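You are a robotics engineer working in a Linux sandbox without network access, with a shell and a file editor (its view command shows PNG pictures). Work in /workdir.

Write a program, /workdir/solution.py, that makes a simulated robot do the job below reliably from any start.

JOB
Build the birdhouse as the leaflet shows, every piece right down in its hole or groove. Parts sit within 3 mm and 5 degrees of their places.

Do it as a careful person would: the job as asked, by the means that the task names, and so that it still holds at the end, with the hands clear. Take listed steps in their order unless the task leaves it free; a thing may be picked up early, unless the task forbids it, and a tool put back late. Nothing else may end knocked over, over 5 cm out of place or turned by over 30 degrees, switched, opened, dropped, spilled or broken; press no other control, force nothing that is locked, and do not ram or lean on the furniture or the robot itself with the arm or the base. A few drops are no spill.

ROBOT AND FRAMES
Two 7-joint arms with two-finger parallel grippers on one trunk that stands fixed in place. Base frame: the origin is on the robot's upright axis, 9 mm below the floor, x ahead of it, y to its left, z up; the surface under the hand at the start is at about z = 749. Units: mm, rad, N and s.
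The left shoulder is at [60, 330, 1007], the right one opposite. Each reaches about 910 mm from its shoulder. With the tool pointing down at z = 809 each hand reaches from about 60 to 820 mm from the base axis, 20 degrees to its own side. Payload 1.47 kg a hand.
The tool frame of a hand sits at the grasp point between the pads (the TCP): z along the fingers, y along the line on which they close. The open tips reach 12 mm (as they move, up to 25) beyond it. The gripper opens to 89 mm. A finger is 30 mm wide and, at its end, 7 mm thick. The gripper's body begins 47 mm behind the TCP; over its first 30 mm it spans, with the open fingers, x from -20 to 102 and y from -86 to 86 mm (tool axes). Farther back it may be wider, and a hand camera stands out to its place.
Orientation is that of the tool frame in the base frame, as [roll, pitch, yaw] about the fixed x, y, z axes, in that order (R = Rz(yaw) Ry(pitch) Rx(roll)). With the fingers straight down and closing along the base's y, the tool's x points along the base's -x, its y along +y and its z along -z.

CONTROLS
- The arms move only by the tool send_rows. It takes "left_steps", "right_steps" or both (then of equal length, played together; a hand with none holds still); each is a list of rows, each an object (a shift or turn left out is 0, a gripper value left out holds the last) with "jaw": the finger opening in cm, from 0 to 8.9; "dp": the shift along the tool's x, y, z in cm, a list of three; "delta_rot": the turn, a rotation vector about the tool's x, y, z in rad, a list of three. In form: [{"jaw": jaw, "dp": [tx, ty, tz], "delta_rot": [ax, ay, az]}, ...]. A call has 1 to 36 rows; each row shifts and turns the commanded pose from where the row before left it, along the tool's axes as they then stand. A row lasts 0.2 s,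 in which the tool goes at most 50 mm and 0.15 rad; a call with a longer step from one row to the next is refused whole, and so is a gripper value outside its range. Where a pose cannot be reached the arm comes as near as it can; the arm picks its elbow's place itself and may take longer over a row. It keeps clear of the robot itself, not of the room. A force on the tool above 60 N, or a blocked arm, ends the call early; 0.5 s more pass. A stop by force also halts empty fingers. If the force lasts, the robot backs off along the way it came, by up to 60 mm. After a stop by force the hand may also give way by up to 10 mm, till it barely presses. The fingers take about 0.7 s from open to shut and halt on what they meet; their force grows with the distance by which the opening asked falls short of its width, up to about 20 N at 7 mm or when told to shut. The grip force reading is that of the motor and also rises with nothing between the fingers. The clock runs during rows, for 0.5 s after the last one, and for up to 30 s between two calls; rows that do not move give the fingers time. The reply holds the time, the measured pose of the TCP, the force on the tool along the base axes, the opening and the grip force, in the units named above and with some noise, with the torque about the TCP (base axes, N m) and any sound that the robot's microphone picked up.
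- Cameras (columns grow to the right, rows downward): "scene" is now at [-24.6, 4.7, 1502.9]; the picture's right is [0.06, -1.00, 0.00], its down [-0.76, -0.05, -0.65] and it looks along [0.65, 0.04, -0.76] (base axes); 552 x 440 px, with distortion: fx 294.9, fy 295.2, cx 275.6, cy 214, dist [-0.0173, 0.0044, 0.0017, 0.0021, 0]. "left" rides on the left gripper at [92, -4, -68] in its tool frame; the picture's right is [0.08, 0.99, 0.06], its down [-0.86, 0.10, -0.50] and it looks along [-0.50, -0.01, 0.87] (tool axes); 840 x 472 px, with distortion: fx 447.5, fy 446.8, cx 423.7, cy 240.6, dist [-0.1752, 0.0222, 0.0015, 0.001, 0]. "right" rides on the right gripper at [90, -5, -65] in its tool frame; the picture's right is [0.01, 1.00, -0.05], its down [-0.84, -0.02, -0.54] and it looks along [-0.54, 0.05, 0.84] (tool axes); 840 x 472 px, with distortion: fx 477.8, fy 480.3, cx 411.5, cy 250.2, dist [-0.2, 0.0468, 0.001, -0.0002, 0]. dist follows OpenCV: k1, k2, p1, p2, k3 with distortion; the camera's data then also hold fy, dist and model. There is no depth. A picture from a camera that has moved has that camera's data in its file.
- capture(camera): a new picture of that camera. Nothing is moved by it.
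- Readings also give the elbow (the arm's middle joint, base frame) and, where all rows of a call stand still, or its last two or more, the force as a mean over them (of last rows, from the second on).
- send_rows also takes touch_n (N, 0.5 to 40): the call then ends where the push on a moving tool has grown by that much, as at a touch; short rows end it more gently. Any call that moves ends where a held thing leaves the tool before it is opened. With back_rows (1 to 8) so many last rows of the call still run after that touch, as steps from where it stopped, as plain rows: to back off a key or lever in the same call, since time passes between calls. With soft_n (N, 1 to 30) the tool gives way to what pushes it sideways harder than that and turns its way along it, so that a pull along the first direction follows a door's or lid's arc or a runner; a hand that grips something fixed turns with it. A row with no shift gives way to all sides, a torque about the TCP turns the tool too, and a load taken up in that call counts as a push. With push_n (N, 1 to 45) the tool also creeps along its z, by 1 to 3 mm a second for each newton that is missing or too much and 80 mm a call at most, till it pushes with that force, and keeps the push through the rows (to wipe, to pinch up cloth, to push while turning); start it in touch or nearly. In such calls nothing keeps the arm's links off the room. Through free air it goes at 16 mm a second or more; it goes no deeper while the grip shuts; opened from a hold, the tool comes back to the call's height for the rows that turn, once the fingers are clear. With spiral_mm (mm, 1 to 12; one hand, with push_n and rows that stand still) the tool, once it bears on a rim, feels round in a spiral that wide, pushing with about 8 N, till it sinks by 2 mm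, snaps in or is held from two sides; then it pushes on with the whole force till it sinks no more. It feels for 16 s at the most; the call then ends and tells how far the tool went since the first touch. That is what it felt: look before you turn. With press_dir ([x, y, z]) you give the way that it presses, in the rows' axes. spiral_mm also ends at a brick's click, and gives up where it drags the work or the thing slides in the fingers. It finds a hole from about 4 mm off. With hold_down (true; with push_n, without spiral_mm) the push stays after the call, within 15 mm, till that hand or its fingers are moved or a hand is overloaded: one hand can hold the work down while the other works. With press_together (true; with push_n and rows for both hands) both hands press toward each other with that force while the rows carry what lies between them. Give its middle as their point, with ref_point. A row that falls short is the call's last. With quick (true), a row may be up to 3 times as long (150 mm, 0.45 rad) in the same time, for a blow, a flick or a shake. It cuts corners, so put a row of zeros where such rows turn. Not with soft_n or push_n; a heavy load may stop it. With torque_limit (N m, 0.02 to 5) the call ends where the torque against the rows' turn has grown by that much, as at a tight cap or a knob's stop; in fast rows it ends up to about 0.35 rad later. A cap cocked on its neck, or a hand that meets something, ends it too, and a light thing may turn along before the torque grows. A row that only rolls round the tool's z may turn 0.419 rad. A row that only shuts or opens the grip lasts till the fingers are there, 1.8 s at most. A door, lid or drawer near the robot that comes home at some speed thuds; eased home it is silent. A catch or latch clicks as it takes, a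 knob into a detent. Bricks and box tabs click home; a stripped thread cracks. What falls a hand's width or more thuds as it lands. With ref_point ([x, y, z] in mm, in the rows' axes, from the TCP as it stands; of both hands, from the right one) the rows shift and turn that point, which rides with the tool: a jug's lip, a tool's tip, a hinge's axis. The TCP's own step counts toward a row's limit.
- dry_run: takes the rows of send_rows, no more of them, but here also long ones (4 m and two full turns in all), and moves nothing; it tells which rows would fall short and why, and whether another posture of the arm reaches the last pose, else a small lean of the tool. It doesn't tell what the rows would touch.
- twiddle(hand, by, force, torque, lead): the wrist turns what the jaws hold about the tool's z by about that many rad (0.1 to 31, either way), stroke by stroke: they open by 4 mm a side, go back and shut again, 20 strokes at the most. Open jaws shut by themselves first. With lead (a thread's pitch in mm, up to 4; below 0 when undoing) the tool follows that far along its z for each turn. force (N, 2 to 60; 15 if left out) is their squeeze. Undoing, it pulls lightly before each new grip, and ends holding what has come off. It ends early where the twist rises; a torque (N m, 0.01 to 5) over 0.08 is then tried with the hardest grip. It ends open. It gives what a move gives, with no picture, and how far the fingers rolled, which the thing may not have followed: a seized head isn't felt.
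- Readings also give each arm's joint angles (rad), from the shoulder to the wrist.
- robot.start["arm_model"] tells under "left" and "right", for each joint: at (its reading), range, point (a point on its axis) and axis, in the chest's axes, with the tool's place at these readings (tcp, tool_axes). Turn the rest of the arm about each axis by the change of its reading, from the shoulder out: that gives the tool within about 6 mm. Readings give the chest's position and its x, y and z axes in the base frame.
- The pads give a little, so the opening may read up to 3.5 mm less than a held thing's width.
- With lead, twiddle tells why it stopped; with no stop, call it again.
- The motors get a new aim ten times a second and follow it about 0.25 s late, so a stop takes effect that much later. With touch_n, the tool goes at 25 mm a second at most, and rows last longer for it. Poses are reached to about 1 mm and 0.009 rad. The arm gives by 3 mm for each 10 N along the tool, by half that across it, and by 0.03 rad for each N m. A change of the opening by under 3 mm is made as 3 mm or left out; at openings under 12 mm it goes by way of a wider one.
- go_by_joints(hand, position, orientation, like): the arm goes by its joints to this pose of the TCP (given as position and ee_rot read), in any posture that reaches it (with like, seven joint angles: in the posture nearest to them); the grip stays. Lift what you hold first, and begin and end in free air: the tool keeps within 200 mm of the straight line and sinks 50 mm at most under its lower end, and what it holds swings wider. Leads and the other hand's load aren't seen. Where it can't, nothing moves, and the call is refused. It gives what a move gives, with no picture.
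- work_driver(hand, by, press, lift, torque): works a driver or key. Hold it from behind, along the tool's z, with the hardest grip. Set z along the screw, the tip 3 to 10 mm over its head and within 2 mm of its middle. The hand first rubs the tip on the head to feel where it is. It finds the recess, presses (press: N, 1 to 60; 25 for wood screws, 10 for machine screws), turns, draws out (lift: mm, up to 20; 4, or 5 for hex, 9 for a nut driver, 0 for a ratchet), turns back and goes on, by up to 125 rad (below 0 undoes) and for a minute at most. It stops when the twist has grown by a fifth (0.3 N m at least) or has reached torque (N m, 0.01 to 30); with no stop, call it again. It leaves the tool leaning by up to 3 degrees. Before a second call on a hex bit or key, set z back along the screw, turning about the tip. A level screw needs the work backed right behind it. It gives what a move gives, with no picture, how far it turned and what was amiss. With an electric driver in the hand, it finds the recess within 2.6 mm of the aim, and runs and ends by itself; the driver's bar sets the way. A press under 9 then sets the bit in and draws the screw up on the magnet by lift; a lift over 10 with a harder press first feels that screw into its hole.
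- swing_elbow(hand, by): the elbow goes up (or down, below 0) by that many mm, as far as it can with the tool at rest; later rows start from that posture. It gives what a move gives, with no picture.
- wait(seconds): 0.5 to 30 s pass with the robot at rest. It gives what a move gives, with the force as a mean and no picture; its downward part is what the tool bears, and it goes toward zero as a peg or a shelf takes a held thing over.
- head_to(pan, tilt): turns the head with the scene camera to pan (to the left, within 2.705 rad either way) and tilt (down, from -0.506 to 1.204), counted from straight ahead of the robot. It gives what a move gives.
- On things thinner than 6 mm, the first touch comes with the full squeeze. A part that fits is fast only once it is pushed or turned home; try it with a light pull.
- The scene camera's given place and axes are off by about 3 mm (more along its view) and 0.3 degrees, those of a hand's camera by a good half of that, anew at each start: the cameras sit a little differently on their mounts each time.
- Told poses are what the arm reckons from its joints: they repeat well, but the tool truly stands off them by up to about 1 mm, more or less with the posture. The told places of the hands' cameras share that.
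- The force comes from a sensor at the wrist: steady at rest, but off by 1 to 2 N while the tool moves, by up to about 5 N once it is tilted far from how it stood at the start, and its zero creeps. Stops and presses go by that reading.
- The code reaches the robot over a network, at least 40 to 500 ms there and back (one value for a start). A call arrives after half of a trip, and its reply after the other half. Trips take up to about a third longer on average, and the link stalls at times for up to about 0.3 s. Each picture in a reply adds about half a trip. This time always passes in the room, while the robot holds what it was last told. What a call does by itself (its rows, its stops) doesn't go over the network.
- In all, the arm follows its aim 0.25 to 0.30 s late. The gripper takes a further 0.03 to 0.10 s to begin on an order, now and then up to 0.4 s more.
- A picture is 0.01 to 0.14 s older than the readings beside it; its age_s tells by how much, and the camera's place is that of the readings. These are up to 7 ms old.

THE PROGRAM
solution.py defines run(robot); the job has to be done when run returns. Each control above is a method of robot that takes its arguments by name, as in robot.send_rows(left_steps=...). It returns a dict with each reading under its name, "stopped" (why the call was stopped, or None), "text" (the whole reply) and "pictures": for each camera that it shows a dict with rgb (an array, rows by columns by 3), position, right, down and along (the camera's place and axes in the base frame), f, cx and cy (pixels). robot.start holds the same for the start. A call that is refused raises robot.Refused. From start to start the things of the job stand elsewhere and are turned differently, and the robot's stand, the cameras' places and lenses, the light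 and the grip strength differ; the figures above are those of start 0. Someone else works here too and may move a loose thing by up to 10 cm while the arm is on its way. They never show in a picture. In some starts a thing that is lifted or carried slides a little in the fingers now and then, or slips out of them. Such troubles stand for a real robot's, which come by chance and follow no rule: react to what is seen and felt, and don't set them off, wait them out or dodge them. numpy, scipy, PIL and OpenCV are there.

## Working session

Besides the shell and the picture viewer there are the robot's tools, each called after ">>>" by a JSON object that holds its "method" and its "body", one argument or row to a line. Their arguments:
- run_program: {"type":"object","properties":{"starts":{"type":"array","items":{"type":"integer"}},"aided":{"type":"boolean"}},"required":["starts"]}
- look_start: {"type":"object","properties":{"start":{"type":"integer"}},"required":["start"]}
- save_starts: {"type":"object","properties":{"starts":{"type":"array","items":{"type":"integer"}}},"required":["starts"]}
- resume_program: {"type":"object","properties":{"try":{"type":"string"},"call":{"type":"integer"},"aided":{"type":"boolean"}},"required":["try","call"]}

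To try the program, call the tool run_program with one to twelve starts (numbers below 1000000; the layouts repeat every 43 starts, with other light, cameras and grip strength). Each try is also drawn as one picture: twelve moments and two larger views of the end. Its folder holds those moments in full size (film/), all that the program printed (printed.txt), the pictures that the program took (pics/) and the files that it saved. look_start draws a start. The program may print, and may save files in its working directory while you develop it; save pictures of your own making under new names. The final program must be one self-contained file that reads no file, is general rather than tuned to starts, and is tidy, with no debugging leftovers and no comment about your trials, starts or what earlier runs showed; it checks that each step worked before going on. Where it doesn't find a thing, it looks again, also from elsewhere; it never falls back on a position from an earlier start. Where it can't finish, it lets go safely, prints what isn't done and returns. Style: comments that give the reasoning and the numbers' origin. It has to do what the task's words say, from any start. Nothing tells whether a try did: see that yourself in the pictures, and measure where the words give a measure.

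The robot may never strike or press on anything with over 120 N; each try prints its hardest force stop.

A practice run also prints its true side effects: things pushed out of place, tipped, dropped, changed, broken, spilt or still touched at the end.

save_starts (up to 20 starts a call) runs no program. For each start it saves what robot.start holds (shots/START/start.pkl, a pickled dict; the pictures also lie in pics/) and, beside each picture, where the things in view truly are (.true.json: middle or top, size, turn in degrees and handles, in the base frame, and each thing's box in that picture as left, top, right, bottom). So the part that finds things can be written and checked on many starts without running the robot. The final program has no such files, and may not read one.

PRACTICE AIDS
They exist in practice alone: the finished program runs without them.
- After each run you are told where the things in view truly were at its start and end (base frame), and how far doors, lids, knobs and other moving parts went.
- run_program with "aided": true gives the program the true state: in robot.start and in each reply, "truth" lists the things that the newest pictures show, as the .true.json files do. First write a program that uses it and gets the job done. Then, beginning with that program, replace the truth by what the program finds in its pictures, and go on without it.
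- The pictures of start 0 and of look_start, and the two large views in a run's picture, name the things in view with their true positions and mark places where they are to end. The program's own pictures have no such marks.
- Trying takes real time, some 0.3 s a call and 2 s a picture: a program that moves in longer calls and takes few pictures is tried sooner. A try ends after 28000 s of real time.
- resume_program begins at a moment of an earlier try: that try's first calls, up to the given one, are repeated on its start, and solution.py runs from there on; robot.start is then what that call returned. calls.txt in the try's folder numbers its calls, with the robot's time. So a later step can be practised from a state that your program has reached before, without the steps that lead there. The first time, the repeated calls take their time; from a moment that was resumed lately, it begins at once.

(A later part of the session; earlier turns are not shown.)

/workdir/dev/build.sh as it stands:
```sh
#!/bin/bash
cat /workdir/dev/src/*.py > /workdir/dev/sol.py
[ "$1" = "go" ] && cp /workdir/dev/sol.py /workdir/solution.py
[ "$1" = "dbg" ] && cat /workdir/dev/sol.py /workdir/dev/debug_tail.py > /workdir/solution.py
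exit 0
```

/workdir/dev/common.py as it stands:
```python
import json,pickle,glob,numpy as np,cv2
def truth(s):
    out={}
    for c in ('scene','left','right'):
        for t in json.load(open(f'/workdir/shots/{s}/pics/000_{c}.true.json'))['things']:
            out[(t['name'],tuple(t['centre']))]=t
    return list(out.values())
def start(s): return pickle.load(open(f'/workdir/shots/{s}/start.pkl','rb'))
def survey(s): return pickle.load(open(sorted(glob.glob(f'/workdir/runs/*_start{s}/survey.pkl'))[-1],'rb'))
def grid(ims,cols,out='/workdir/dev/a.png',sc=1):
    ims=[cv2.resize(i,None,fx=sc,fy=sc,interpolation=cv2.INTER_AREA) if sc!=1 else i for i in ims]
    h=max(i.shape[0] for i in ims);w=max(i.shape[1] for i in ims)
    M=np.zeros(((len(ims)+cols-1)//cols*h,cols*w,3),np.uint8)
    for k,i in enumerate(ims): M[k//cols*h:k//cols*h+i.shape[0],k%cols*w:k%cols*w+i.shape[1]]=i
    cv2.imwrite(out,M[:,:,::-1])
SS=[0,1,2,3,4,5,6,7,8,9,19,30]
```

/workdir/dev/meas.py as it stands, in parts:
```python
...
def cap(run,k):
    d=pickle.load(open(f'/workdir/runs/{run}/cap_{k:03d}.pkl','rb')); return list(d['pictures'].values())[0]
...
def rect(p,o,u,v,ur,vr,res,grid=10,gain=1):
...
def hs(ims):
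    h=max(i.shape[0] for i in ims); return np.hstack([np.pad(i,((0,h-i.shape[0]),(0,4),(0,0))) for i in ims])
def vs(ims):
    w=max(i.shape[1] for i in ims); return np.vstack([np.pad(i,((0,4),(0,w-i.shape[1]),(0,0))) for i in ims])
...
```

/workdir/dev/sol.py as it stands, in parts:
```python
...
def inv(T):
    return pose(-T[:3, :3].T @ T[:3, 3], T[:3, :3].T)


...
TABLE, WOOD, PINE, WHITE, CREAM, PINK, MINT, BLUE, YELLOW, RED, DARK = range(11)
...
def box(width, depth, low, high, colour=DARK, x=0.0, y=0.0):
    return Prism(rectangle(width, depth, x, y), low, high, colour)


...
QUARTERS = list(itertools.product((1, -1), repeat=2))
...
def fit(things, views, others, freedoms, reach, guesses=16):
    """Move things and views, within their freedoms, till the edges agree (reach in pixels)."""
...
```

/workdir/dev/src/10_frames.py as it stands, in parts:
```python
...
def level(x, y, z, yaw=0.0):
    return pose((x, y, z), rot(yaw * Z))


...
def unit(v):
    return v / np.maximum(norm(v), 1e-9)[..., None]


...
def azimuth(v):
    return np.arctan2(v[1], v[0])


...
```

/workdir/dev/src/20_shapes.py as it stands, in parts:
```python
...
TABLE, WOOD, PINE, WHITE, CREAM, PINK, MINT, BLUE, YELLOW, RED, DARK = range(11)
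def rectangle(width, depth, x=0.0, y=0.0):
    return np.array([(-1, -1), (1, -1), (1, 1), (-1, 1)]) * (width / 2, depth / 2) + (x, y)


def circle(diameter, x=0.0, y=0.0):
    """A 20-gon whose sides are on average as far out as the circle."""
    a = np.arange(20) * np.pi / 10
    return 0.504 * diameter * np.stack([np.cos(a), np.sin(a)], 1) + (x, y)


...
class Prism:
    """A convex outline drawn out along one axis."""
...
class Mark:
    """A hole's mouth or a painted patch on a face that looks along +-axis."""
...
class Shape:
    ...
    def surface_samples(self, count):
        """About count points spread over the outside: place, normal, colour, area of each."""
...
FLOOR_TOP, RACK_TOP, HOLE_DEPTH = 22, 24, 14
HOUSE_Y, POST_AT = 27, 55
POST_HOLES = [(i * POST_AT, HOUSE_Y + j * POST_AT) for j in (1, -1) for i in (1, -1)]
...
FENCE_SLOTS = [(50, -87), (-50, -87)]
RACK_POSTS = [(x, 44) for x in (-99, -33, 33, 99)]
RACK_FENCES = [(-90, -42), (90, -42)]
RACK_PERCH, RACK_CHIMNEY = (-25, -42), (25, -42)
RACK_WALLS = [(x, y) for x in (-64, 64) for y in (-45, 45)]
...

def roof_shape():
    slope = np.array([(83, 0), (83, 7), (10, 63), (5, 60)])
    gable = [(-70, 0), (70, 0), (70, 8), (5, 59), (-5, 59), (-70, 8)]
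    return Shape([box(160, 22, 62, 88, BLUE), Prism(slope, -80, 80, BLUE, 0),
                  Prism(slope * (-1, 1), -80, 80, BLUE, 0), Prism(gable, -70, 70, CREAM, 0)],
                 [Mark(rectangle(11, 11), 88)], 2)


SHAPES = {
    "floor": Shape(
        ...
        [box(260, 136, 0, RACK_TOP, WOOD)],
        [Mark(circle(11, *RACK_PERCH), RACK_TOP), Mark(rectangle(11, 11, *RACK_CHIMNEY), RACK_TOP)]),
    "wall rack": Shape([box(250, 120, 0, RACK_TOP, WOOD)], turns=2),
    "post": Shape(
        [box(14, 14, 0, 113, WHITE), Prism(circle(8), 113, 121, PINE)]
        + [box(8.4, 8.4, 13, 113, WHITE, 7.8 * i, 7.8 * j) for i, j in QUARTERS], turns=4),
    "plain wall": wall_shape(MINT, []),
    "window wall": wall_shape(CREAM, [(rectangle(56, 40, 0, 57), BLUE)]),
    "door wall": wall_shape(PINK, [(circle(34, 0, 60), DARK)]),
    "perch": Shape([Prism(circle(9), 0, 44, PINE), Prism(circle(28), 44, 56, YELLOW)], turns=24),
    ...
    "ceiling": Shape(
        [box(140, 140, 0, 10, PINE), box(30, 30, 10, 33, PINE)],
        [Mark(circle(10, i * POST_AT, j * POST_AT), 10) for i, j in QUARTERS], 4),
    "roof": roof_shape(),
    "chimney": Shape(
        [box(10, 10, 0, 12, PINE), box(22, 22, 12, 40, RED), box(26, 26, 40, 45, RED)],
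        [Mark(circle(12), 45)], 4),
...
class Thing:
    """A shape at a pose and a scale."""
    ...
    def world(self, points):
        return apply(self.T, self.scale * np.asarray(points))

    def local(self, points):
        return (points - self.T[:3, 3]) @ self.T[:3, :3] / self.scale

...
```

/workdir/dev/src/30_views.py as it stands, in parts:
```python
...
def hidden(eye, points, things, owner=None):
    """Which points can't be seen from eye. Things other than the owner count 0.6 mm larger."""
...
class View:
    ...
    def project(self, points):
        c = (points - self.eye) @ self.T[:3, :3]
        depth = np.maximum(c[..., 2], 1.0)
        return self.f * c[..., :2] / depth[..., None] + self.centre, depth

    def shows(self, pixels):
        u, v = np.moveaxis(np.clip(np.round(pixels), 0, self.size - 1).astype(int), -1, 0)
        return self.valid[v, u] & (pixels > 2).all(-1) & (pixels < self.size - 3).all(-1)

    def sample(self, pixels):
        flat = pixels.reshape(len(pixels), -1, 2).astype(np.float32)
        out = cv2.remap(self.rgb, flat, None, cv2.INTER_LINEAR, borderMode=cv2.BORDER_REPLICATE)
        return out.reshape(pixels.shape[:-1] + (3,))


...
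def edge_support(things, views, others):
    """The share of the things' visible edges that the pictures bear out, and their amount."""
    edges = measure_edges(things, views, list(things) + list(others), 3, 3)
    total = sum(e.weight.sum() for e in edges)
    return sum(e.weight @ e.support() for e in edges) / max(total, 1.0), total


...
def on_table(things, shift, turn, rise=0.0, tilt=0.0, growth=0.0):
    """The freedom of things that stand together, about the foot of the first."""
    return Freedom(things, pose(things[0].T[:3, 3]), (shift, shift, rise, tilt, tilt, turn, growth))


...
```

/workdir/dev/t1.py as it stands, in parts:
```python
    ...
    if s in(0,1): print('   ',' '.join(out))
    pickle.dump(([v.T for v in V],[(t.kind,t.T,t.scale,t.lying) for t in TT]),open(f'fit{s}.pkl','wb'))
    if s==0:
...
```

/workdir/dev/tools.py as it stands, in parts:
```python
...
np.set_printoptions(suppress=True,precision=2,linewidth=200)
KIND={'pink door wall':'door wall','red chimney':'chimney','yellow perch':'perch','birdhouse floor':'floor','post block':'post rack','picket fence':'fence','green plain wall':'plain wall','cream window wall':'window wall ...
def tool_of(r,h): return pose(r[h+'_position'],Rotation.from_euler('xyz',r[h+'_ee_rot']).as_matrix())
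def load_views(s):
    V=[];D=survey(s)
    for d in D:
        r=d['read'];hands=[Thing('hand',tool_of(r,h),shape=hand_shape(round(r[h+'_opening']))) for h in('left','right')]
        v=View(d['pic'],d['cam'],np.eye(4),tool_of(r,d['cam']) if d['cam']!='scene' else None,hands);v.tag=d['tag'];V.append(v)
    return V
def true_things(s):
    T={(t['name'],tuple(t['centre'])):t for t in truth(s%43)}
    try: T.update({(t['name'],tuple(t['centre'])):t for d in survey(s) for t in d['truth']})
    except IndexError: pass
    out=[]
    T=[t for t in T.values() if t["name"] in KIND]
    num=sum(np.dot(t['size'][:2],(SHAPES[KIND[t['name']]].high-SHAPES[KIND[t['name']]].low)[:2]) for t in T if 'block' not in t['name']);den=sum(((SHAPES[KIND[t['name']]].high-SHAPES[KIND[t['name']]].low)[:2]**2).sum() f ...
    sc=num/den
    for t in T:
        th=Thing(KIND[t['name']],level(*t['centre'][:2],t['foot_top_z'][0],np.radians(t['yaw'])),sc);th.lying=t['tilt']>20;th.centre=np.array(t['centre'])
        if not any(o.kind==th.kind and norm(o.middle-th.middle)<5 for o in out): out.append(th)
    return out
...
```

```bash
cd /workdir/dev; cat > t2.py <<'E'
from tools import *
import sys
def roof(L=83,rw=11,top=88,ex=80,ez=6.5,eb=0.5,sz=62.5,gl=70,gw=70,hole=11):
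    slope=np.array([(ex,eb),(ex,ez),(rw-.5,sz+.4),(5,60)]);gable=[(-gw,0),(gw,0),(gw,8),(5,59),(-5,59),(-gw,8)]
    return Shape([box(2*rw,2*L,61,top,BLUE),Prism(slope,-L,L,BLUE,1),Prism(slope*(-1,1),-L,L,BLUE,1),Prism(gable,-gl,gl,CREAM,1)],[Mark(rectangle(hole,hole),top)],2)
def floor(w=190,d=208,hy=27,pa=55,pb=55,h=15,fx=50,fy=-87,fl=61,fw=9,py=-62,pd=11):
    return Shape([box(w,d,0,22,WOOD)],[Mark(rectangle(h,h,i*pa,hy+j*pb),22) for i,j in QUARTERS]+[Mark(rectangle(fl,fw,i*fx,fy),22) for i in(1,-1)]+[Mark(circle(pd,0,py),22)])
def ceiling(w=140,t=10,b=30,top=33,pa=55,d=10): return Shape([box(w,w,0,t,PINE),box(b,b,t,top,PINE)],[Mark(circle(d,i*pa,j*pa),t) for i,j in QUARTERS],4)
def door(w=95,t=6,h=98,d=34,z=60): return Shape([box(w,t,0,h)],[Mark(circle(d,0,z),t/2*s,DARK,1,s) for s in(1,-1)])
def window(w=95,t=6,h=98,a=56,b=40,z=57): return Shape([box(w,t,0,h)],[Mark(rectangle(a,b,0,z),t/2*s,DARK,1,s) for s in(1,-1)])
def post(w=24,g=7.2,c=14,top=113,d=8,pt=121): return Shape([box(c,c,0,top),Prism(circle(d),top,pt)]+[box((w-g)/2,(w-g)/2,13,top,WHITE,(w+g)/4*i,(w+g)/4*j) for i,j in QUARTERS])
def perch(d=9,z=44,D=28,top=56): return Shape([Prism(circle(d),0,z),Prism(circle(D),z,top)])
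def chim(b=22,z1=12,z2=40,c=26,top=45,d=12): return Shape([box(10,10,0,z1),box(b,b,z1,z2),box(c,c,z2,top)],[Mark(circle(d),top)])
def prack(w=260,d=136,t=24,x1=-25,x2=25,y=-42,a=11,b=11): return Shape([box(w,d,0,t)],[Mark(circle(a,x1,y),t),Mark(rectangle(b,b,x2,y),t)])
def wrack(w=250,d=120,t=24): return Shape([box(w,d,0,t)])
import inspect
data=[]
for s in [0,1,3,4,5,8]:
    V=load_views(s);Ts,tt=pickle.load(open(f'fit{s}.pkl','rb'))
    for v,T in zip(V,Ts): v.T=T
    TT=[Thing(k,T,sc) for k,T,sc,l in tt];z=TT[0].T[2,3]
    for t,t0 in zip(TT,true_things(s)):
        if t.kind=='roof': t.T=t0.T;t.shape=roof()
        if abs(t.T[2,3]-z)<4: t.T[2,3]=z
    print(s,[(t.kind[:4],round((t.T[2,3]-z)/t.scale,1)) for t in TT if t.T[2,3]>z+3])
    data.append((V[1:],TT))
for kind,fn in [('roof',roof),('floor',floor),('ceiling',ceiling),('door wall',door),('window wall',window),('post',post),('perch',perch),('chimney',chim),('post rack',prack),('wall rack',wrack)][int(sys.argv[1])::2]:
    P={k:v.default for k,v in inspect.signature(fn).parameters.items()}
    items=[([t for t in TT if t.kind==kind][0],V,TT) for V,TT in data]
    def score(P):
        sh=fn(**P);a=b=0
        for t,V,TT in items:
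            t.shape=sh;x,n=edge_support([t],V,TT);a+=x*n;b+=n
        return a/b
    for it,st in enumerate((1.5,.7,.5)):
        for t,V,TT in items:
            t.shape=fn(**P);fit([t],V,TT,[on_table([t],1.5,.03,0,.01 if 'wall' in kind[-4:] else 0)],6,4)
        for k in P:
            a,b,c=(score({**P,k:P[k]+d}) for d in(-st,0,st))
            P[k]=round(float(P[k]+(np.clip(.5*(a-c)/(a+c-2*b),-1,1) if a+c-2*b<0 else np.sign(c-a))*st),2)
    print(kind,P,round(score(P),3),flush=True)
E
(timeout 570 python t2.py 0 > o0.txt & timeout 570 python t2.py 1 > o1.txt; wait); cat o0.txt | sed 's/np.float64//g' | tail -8; tail -5 o1.txt
```

```text
4 [('post', (10.0)), ('post', (10.4)), ('post', (10.0)), ('post', (10.0)), ('door', (11.1)), ('wind', (10.5)), ('plai', (10.7)), ('wind', (10.7)), ('fenc', (9.2)), ('fenc', (9.0))]
5 [('post', (11.2)), ('post', (11.3)), ('post', (10.9)), ('post', (10.8)), ('door', (10.2)), ('wind', (9.8)), ('plai', (10.5)), ('wind', (10.0)), ('fenc', (9.8)), ('fenc', (9.8))]
8 [('post', (10.6)), ('post', (10.7)), ('post', (10.7)), ('post', (10.0)), ('door', (11.6)), ('wind', (10.7)), ('plai', (10.6)), ('wind', (10.9)), ('fenc', (9.4)), ('fenc', (9.0))]
roof {'L': 82.5, 'rw': 10.9, 'top': 87.52, 'ex': 80.25, 'ez': 8.97, 'eb': 0.8, 'sz': 64.76, 'gl': 72.11, 'gw': 70.34, 'hole': 10.56} 0.652
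ceiling {'w': 139.96, 't': 9.18, 'b': 28.12, 'top': 34.03, 'pa': 55.14, 'd': 9.78} 0.745
window wall {'w': 94.79, 't': 6.14, 'h': 98.29, 'a': 56.82, 'b': 38.92, 'z': 56.73} 0.788
perch {'d': 8.6, 'z': 44.51, 'D': 27.13, 'top': 55.59} 0.751
post rack {'w': 260.11, 'd': 136.22, 't': 24.11, 'x1': -23.99, 'x2': 26.31, 'y': -40.11, 'a': 10.02, 'b': 10.02} 0.715
floor {'w': 190.04, 'd': 207.96, 'hy': 26.16, 'pa': 55.08, 'pb': 55.08, 'h': 14.82, 'fx': 50.08, 'fy': -87.15, 'fl': 60.63, 'fw': 9.04, 'py': -62.1, 'pd': 10.69} 0.842
door wall {'w': 94.19, 't': 5.81, 'h': 97.96, 'd': 31.43, 'z': 62.0} 0.745
post {'w': 23.86, 'g': 7.27, 'c': 14.06, 'top': 112.92, 'd': 7.89, 'pt': 119.83} 0.761
chimney {'b': 21.54, 'z1': 12.16, 'z2': 42.25, 'c': 25.32, 'top': 45.03, 'd': 11.54} 0.653
wall rack {'w': 249.98, 'd': 119.99, 't': 23.84} 0.676
```

```bash
cd /workdir/dev; python - <<'E'
import re
s=open('src/20_shapes.py').read()
s=s.replace("HOUSE_Y, POST_AT = 27, 55","HOUSE_Y, POST_AT = 26, 55").replace("(-25, -42), (25, -42)","(-24, -40), (26, -40)")
a=s.index("def roof_shape");b=s.index("SHAPES = {")
s=s[:a]+'''def roof_shape():
    slope = np.array([(80, 0), (80, 9), (10.5, 65), (5, 60)])
    gable = [(-70, 0), (70, 0), (70, 8), (5, 59), (-5, 59), (-70, 8)]
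    return Shape([box(22, 166, 61, 88, BLUE), Prism(slope, -83, 83, BLUE, 1),
                  Prism(slope * (-1, 1), -83, 83, BLUE, 1), Prism(gable, -72, 72, CREAM, 1)],
                 [Mark(rectangle(11, 11), 88)], 2)


'''+s[b:]
s=s.replace("rectangle(56, 40, 0, 57)","rectangle(57, 39, 0, 57)").replace("circle(34, 0, 60)","circle(32, 0, 62)")
s=s.replace("box(140, 140, 0, 10, PINE), box(30, 30, 10, 33, PINE)","box(140, 140, 0, 9, PINE), box(29.5, 29.5, 9, 33, PINE)").replace("j * POST_AT), 10) for","j * POST_AT), 9) for")
s=s.replace("box(22, 22, 12, 40, RED), box(26, 26, 40, 45, RED)","box(22, 22, 12, 41, RED), box(25.7, 25.7, 41, 45, RED)")
s=s.replace("Mark(circle(11, *RACK_PERCH), RACK_TOP), Mark(rectangle(11, 11, *RACK_CHIMNEY), RACK_TOP)]),","Mark(circle(10, *RACK_PERCH), RACK_TOP),\n         Mark(rectangle(10, 10, *RACK_CHIMNEY), RACK_TOP)]),").replace("113, 121, PINE","113, 120.4, PINE")
open('src/20_shapes.py','w').write(s)
E
./build.sh; cat > t3.py <<'E'
from tools import *
rows=[];loc={}
for s in SS:
    V=load_views(s);Ts,tt=pickle.load(open(f'fit{s}.pkl','rb'))
    for v,T in zip(V,Ts): v.T=T
    TT=[Thing(k,T,sc) for k,T,sc,l in tt if not l]
    for t in TT:
        if t.kind in('roof','post rack'): t.T=level(*t.T[:2,3],TT[0].T[2,3],azimuth(t.T[:,0]));fit([t],V[1:],TT,[on_table([t],2,.03)],6,4)
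    R={t.kind:t for t in TT}
    for t in TT:
        r=R.get('post rack' if t.kind in('post','fence') else 'wall rack' if t.kind.endswith('wall') else '')
        if r: p=r.local(t.middle);loc.setdefault((t.kind[-4:],int(p[0]//50),int(p[1]>0)),[]).append(p)
    for iv,v in enumerate(V):
        rgb=v.rgb[::4,::4][v.valid[::4,::4]];g=rgb[:,1]-np.maximum(rgb[:,0],rgb[:,2]);tb=rgb[(g>3)&(rgb[:,0]>.5*rgb[:,1])];tm=np.median(tb,0)
        for t in TT:
            p,n,c,a=t.shape.surface_samples(300);P=t.world(p);N=n@t.T[:3,:3].T;uv=v.project(P)[0]
            ok=((N*unit(v.eye-P)).sum(1)>.3)&v.shows(uv)&~hidden(v.eye,P,TT+v.hands,t)
            if ok.any():
                for col,x in zip(c[ok],v.sample(uv[ok][:,None])[:,0]): rows.append([s,iv,col,*x,*tm])
        P=np.c_[np.random.uniform(380,720,300),np.random.uniform(-400,400,300)+TT[0].T[1,3],np.full(300,TT[0].T[2,3])];uv=v.project(P)[0];ok=v.shows(uv)&~hidden(v.eye,P,TT+v.hands)
        for x in v.sample(uv[ok][:,None])[:,0]: rows.append([s,iv,0,*x,*tm])
for k,p in sorted(loc.items()): print(k,np.mean(p,0),np.std(p,0))
np.save('col.npy',np.array(rows))
E
python t3.py; cat > t4.py <<'E'
from tools import *
A=np.load('col.npy');cols=[(0,140,0),(150,70,0),(255,170,60),(255,255,255),(200,200,120),(255,100,200),(0,255,200),(60,90,255),(255,255,0),(255,0,0),(90,90,90)]
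L=np.log(np.maximum(A[:,3:6],0)+8);cam=np.where(A[:,1]==0,0,np.where(A[:,1]<9,1,2));key=A[:,0]*3+cam
W=np.zeros_like(L)
for k in np.unique(key): w=np.median(L[(key==k)&(A[:,2]==WHITE)]-L[(key==k)&(A[:,2]==WHITE)][:,1:2],0);W[key==k]=w
T=np.log(A[:,6:9]+8);ims=[]
idx=np.concatenate([np.random.choice(np.flatnonzero((A[:,2]==c)&(cam>0)),1500) for c in range(10)]);np.random.shuffle(idx)
for M,ax in((L,0),(L-W,0),(L-W,1)):
    im=np.zeros((500,560,3),np.uint8)
    for i in idx:
        a=M[i,0]-M[i,1];b=M[i,1]-M[i,2] if ax==0 else (L[i].max()-T[i,1])*.7+.4
        cv2.circle(im,(int(150+a*330),int(360-b*270)),1,cols[int(A[i,2])],-1)
    im[:,150]=80;im[360]=80;ims.append(im)
grid(ims,3)
from meas import *
s=1.048;a=rect(cap('007_start1',28),(450,-60+15*s,1200),np.array([s,0,0]),np.array([0,0,s]),(-25,25),(-42,5),8,5,1.8)
b=rect(cap('007_start1',40),(450,60-83*s,1200),np.array([s,0,0]),np.array([0,0,s]),(-90,90),(-100,5),4,10,1.3)
cv2.imwrite('a.png',vs([cv2.imread('a.png'),hs([a,b])]))
E
python t4.py
```

```text
('ence', -2, 0) [-90.09 -40.22  36.16] [0.31 0.24 0.25]
('ence', 1, 0) [ 90.36 -40.17  36.04] [0.13 0.2  0.62]
('post', -2, 1) [-99.02  45.11  70.91] [0.21 0.08 0.51]
('post', -1, 1) [-32.97  45.13  71.11] [0.25 0.14 0.32]
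('post', 0, 1) [33.21 45.11 70.89] [0.17 0.11 0.49]
('post', 1, 1) [99.39 45.14 70.77] [0.23 0.15 0.58]
('post', 2, 1) [100.05  45.23  70.61] [0. 0. 0.]
('wall', -2, 0) [-64.25 -45.17  59.23] [0.27 0.25 0.28]
('wall', -2, 1) [-64.31  44.98  59.32] [0.32 0.27 0.51]
('wall', 1, 0) [ 63.96 -45.21  59.34] [0.17 0.24 0.47]
('wall', 1, 1) [63.89 45.14 59.39] [0.25 0.25 0.35]
numpy/_core/fromnumeric.py:3860: RuntimeWarning: Mean of empty slice.
  return _methods._mean(a, axis=axis, dtype=dtype,
numpy/_core/_methods.py:136: RuntimeWarning: invalid value encountered in divide
  ret = um.true_divide(
Traceback (most recent call last):
  File "/workdir/dev/t4.py", line 12, in <module>
    cv2.circle(im,(int(150+a*330),int(360-b*270)),1,cols[int(A[i,2])],-1)
                                  ~~~^^^^^^^^^^^
ValueError: cannot convert float NaN to integer
```

View /workdir/dev/a.png

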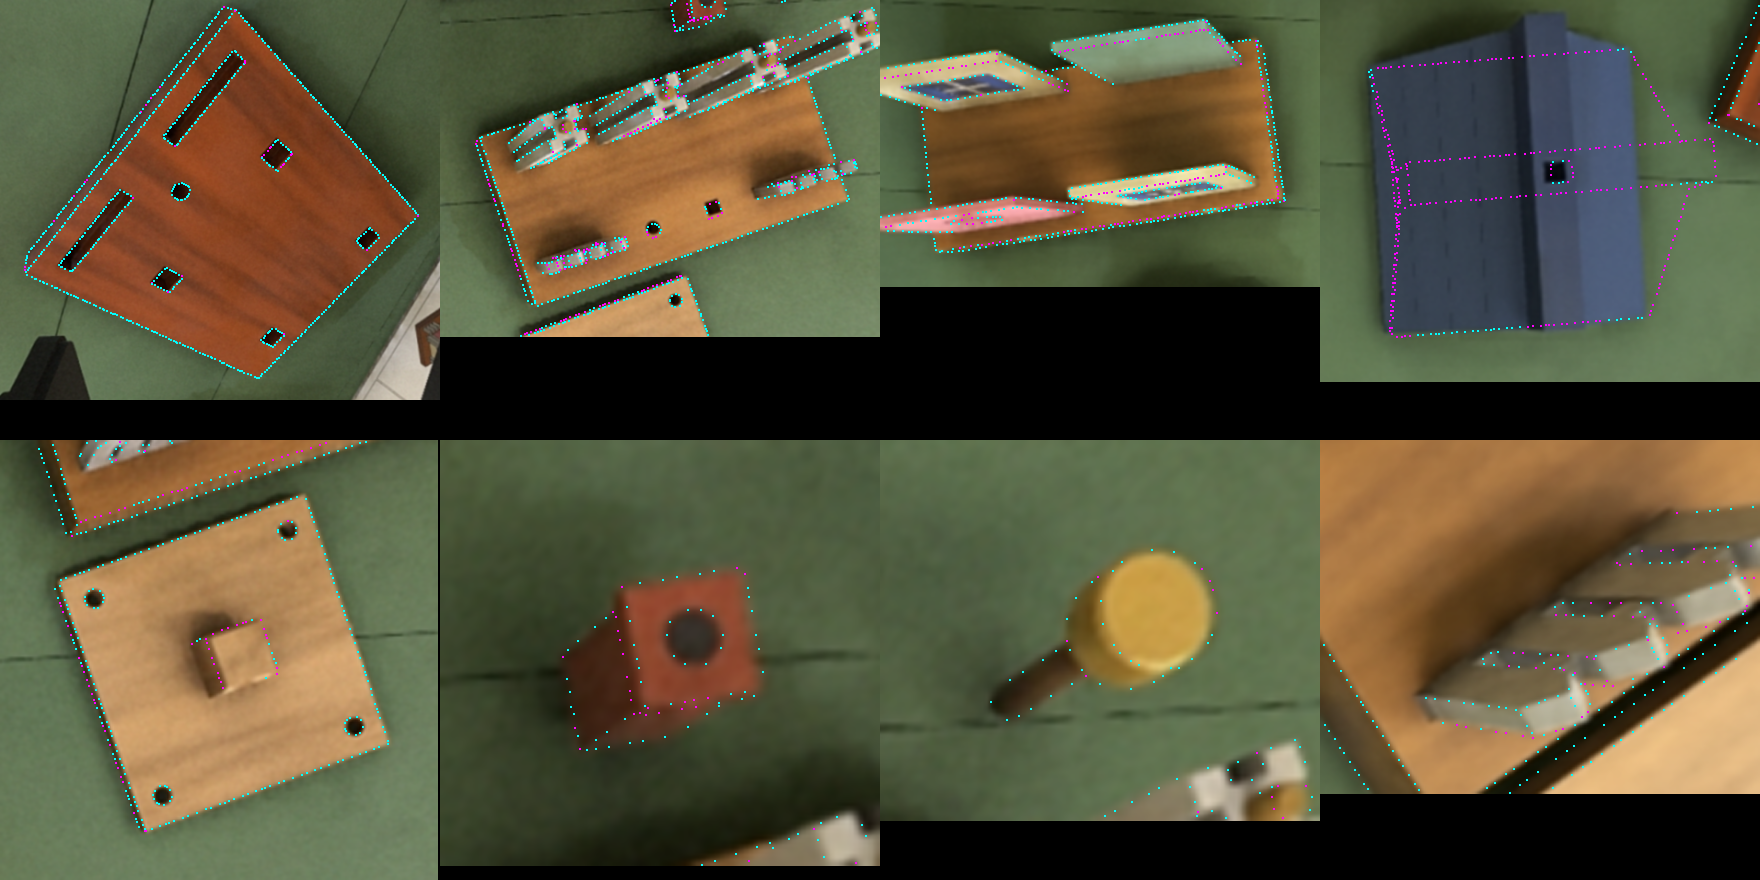

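```bash
cd /workdir/dev; sed -i 's/(x, 44) for/(x, 45) for/; s/\[(-90, -42), (90, -42)\]/[(-90, -40), (90, -40)]/' src/20_shapes.py; ./build.sh; sed -i "s/^A=np.load('col.npy');/A=np.load('col.npy');print(np.unique(A[np.isnan(A).any(1)][:,:2],axis=0));A=A[~np.isnan(A).any(1)];/" t4.py; python t4.py 2>&1 | tail -5
```

```text
[[ 5.  9.]
 [ 5. 13.]
 [ 5. 16.]]
```

View /workdir/dev/a.png

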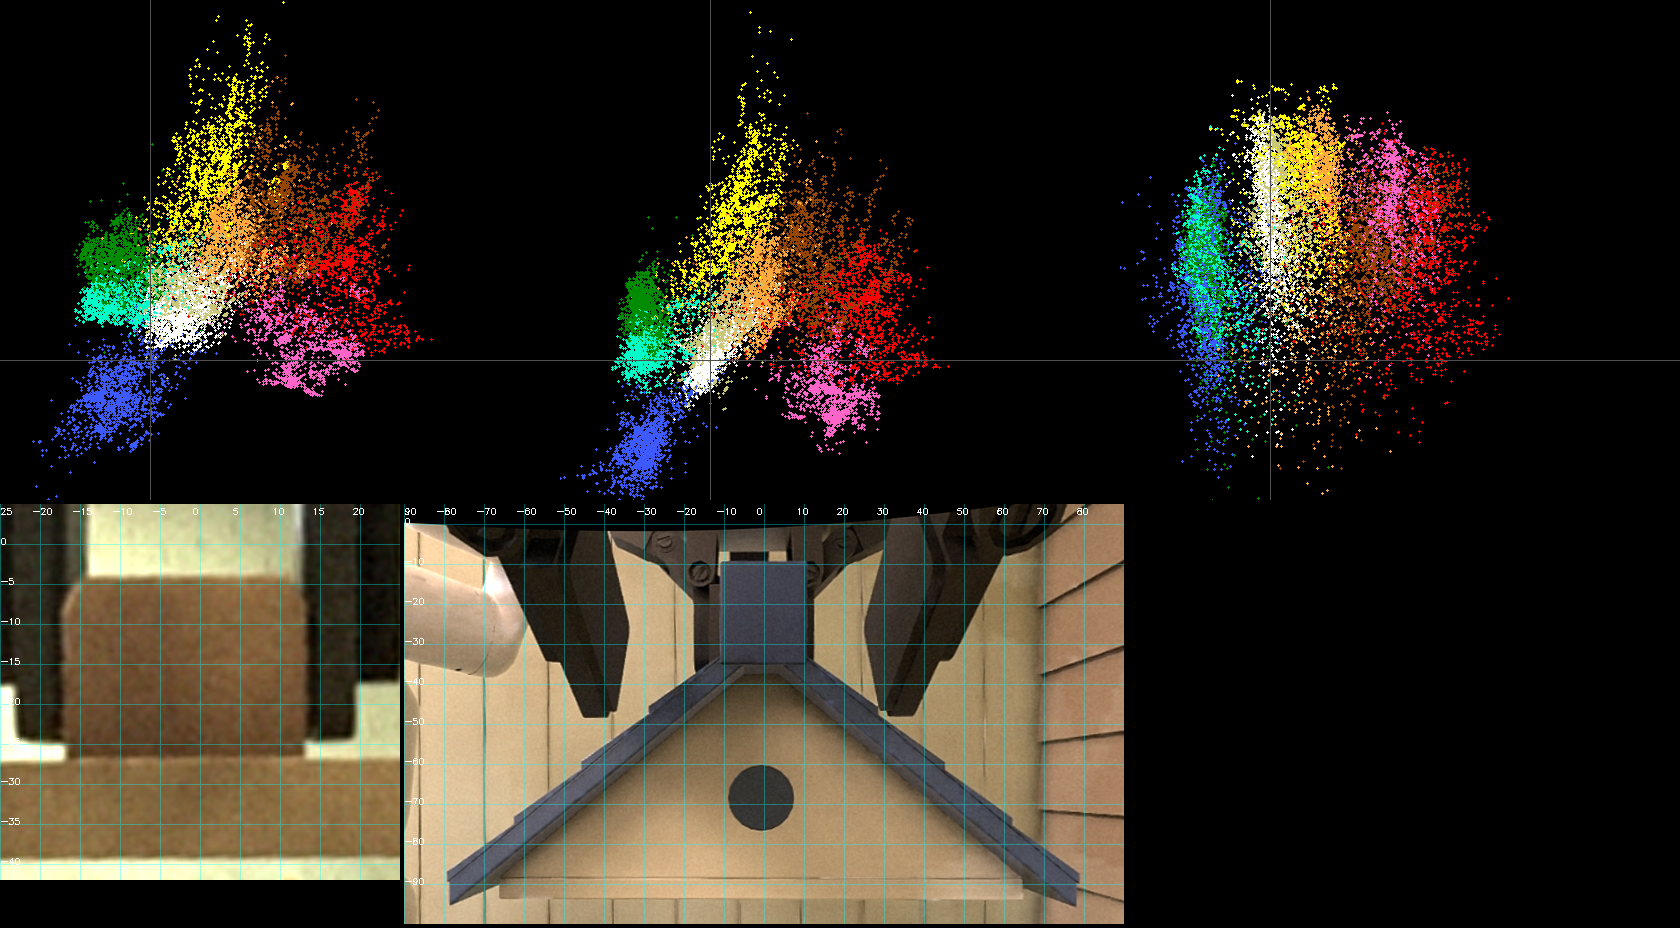

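```bash
cd /workdir/dev; cat > t5.py <<'E'
from tools import *
A=np.load('col.npy');L=np.log(np.maximum(A[:,3:6],0)+8);F=np.c_[L[:,0]-L[:,1],L[:,1]-L[:,2],L[:,1]];cam=np.where(A[:,1]==0,0,np.where(A[:,1]<9,1,2));key=A[:,0]*3+cam
T=np.zeros_like(F)
for k in np.unique(key): T[key==k]=np.median(F[(key==k)&(A[:,2]==0)],0)
kv=A[:,0]*20+A[:,1];print('per view dev',np.std([np.median((F-T)[(kv==k)&(A[:,2]==0)],0) for k in np.unique(kv)],0).round(3),'table',T.mean(0),T.std(0))
np.set_printoptions(precision=3)
for c in range(1,11):
    M=np.array([[*np.median(F[(key==k)&(A[:,2]==c)],0),*T[key==k][0]] for k in np.unique(key) if ((key==k)&(A[:,2]==c)).sum()>10 and k%3])
    print(c,'gain',[round(np.polyfit(M[:,3+i],M[:,i],1)[0],2).item() for i in range(3)],end=' ')
print()
for c in range(11):
    G=(F-T*((1,1,1) if c==0 else (0.8,.5,.7)))[(A[:,2]==c)&(cam>0)];m=np.median(G,0);C=np.cov(G.T)
    for it in range(15):
        d=((G-m)@np.linalg.inv(C)*(G-m)).sum(1);w=9/(6+d);m=w@G/w.sum();C=((G-m).T*w)@(G-m)/len(G)
    s=np.sqrt(np.diag(C));R=C/np.outer(s,s);print('    (%.2f, %.2f, %.2f, %.3f, %.3f, %.2f, %.2f, %.2f, %.2f),'%(*m,*s,R[0,1],R[0,2],R[1,2]))
from meas import *
ims=[]
for s in (0,4):
    D=survey(s);t=[t for d in D for t in d['truth'] if 'leaflet' in t['name']][0];k=t['size'][0]/420
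    V=load_views(s);Ts,tt=pickle.load(open(f'fit{s}.pkl','rb'))
    for v,T in zip(V,Ts): v.T=T
    best=[]
    for y0 in (-97,-95,-93):
      for y1 in range(0,96,3):
       for w in (420,):
        th=Thing('leaflet',level(*t['centre'][:2],t['foot_top_z'][0],np.radians(t['yaw'])),k,Shape([Prism([(y0,1),(y1,266),(y1+1,265),(y0+1,0)],-w/2,w/2,WHITE,0)]));best.append((round(edge_support([th],V,[])[0],3),y0,y1,w))
    print(sorted(best)[-3:])
E
python t5.py 2>&1 | sed 's/np.float64//g'
```

```text
per view dev [0.01 0.01 0.07] table [-0.09  0.34  4.85] [0.06 0.07 0.16]
1 gain [0.44, 1.15, 0.21] 2 gain [0.78, 0.21, 0.3] 3 gain [0.81, 0.3, 0.15] 4 gain [0.81, 0.19, 0.43] 5 gain [0.84, 0.25, 0.95] 6 gain [0.9, 0.18, 0.96] 7 gain [0.87, 0.01, -0.02] 8 gain [0.56, 0.57, 0.33] 9 gain [0.62, 0.53, -0.12] 10 gain [0.58, 1.42, 0.34] 
    (-0.00, 0.00, -0.01, 0.018, 0.037, 0.19, 0.17, -0.32, -0.67),
    (0.50, 0.36, 1.06, 0.090, 0.134, 0.22, 0.13, -0.02, -0.05),
    (0.33, 0.26, 1.57, 0.059, 0.103, 0.31, 0.01, -0.04, -0.53),
    (0.18, 0.01, 1.59, 0.044, 0.075, 0.29, 0.36, -0.51, -0.55),
    (0.19, 0.09, 1.65, 0.051, 0.077, 0.25, 0.18, -0.43, -0.46),
    (0.54, -0.13, 1.28, 0.070, 0.100, 0.23, -0.34, -0.35, -0.44),
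    (-0.02, 0.05, 1.46, 0.046, 0.058, 0.22, 0.27, -0.44, -0.43),
    (-0.02, -0.30, 1.13, 0.053, 0.100, 0.28, 0.46, 0.06, -0.25),
    (0.25, 0.54, 1.75, 0.070, 0.162, 0.25, 0.65, -0.51, -0.35),
    (0.61, 0.18, 0.91, 0.116, 0.152, 0.33, -0.14, -0.30, -0.21),
    (0.58, 0.30, 0.27, 0.180, 0.220, 0.65, 0.33, -0.70, -0.20),
[((0.612), -95, 39, 420), ((0.613), -95, 33, 420), ((0.615), -95, 36, 420)]
[((0.701), -95, 54, 420), ((0.716), -95, 48, 420), ((0.718), -95, 51, 420)]
```

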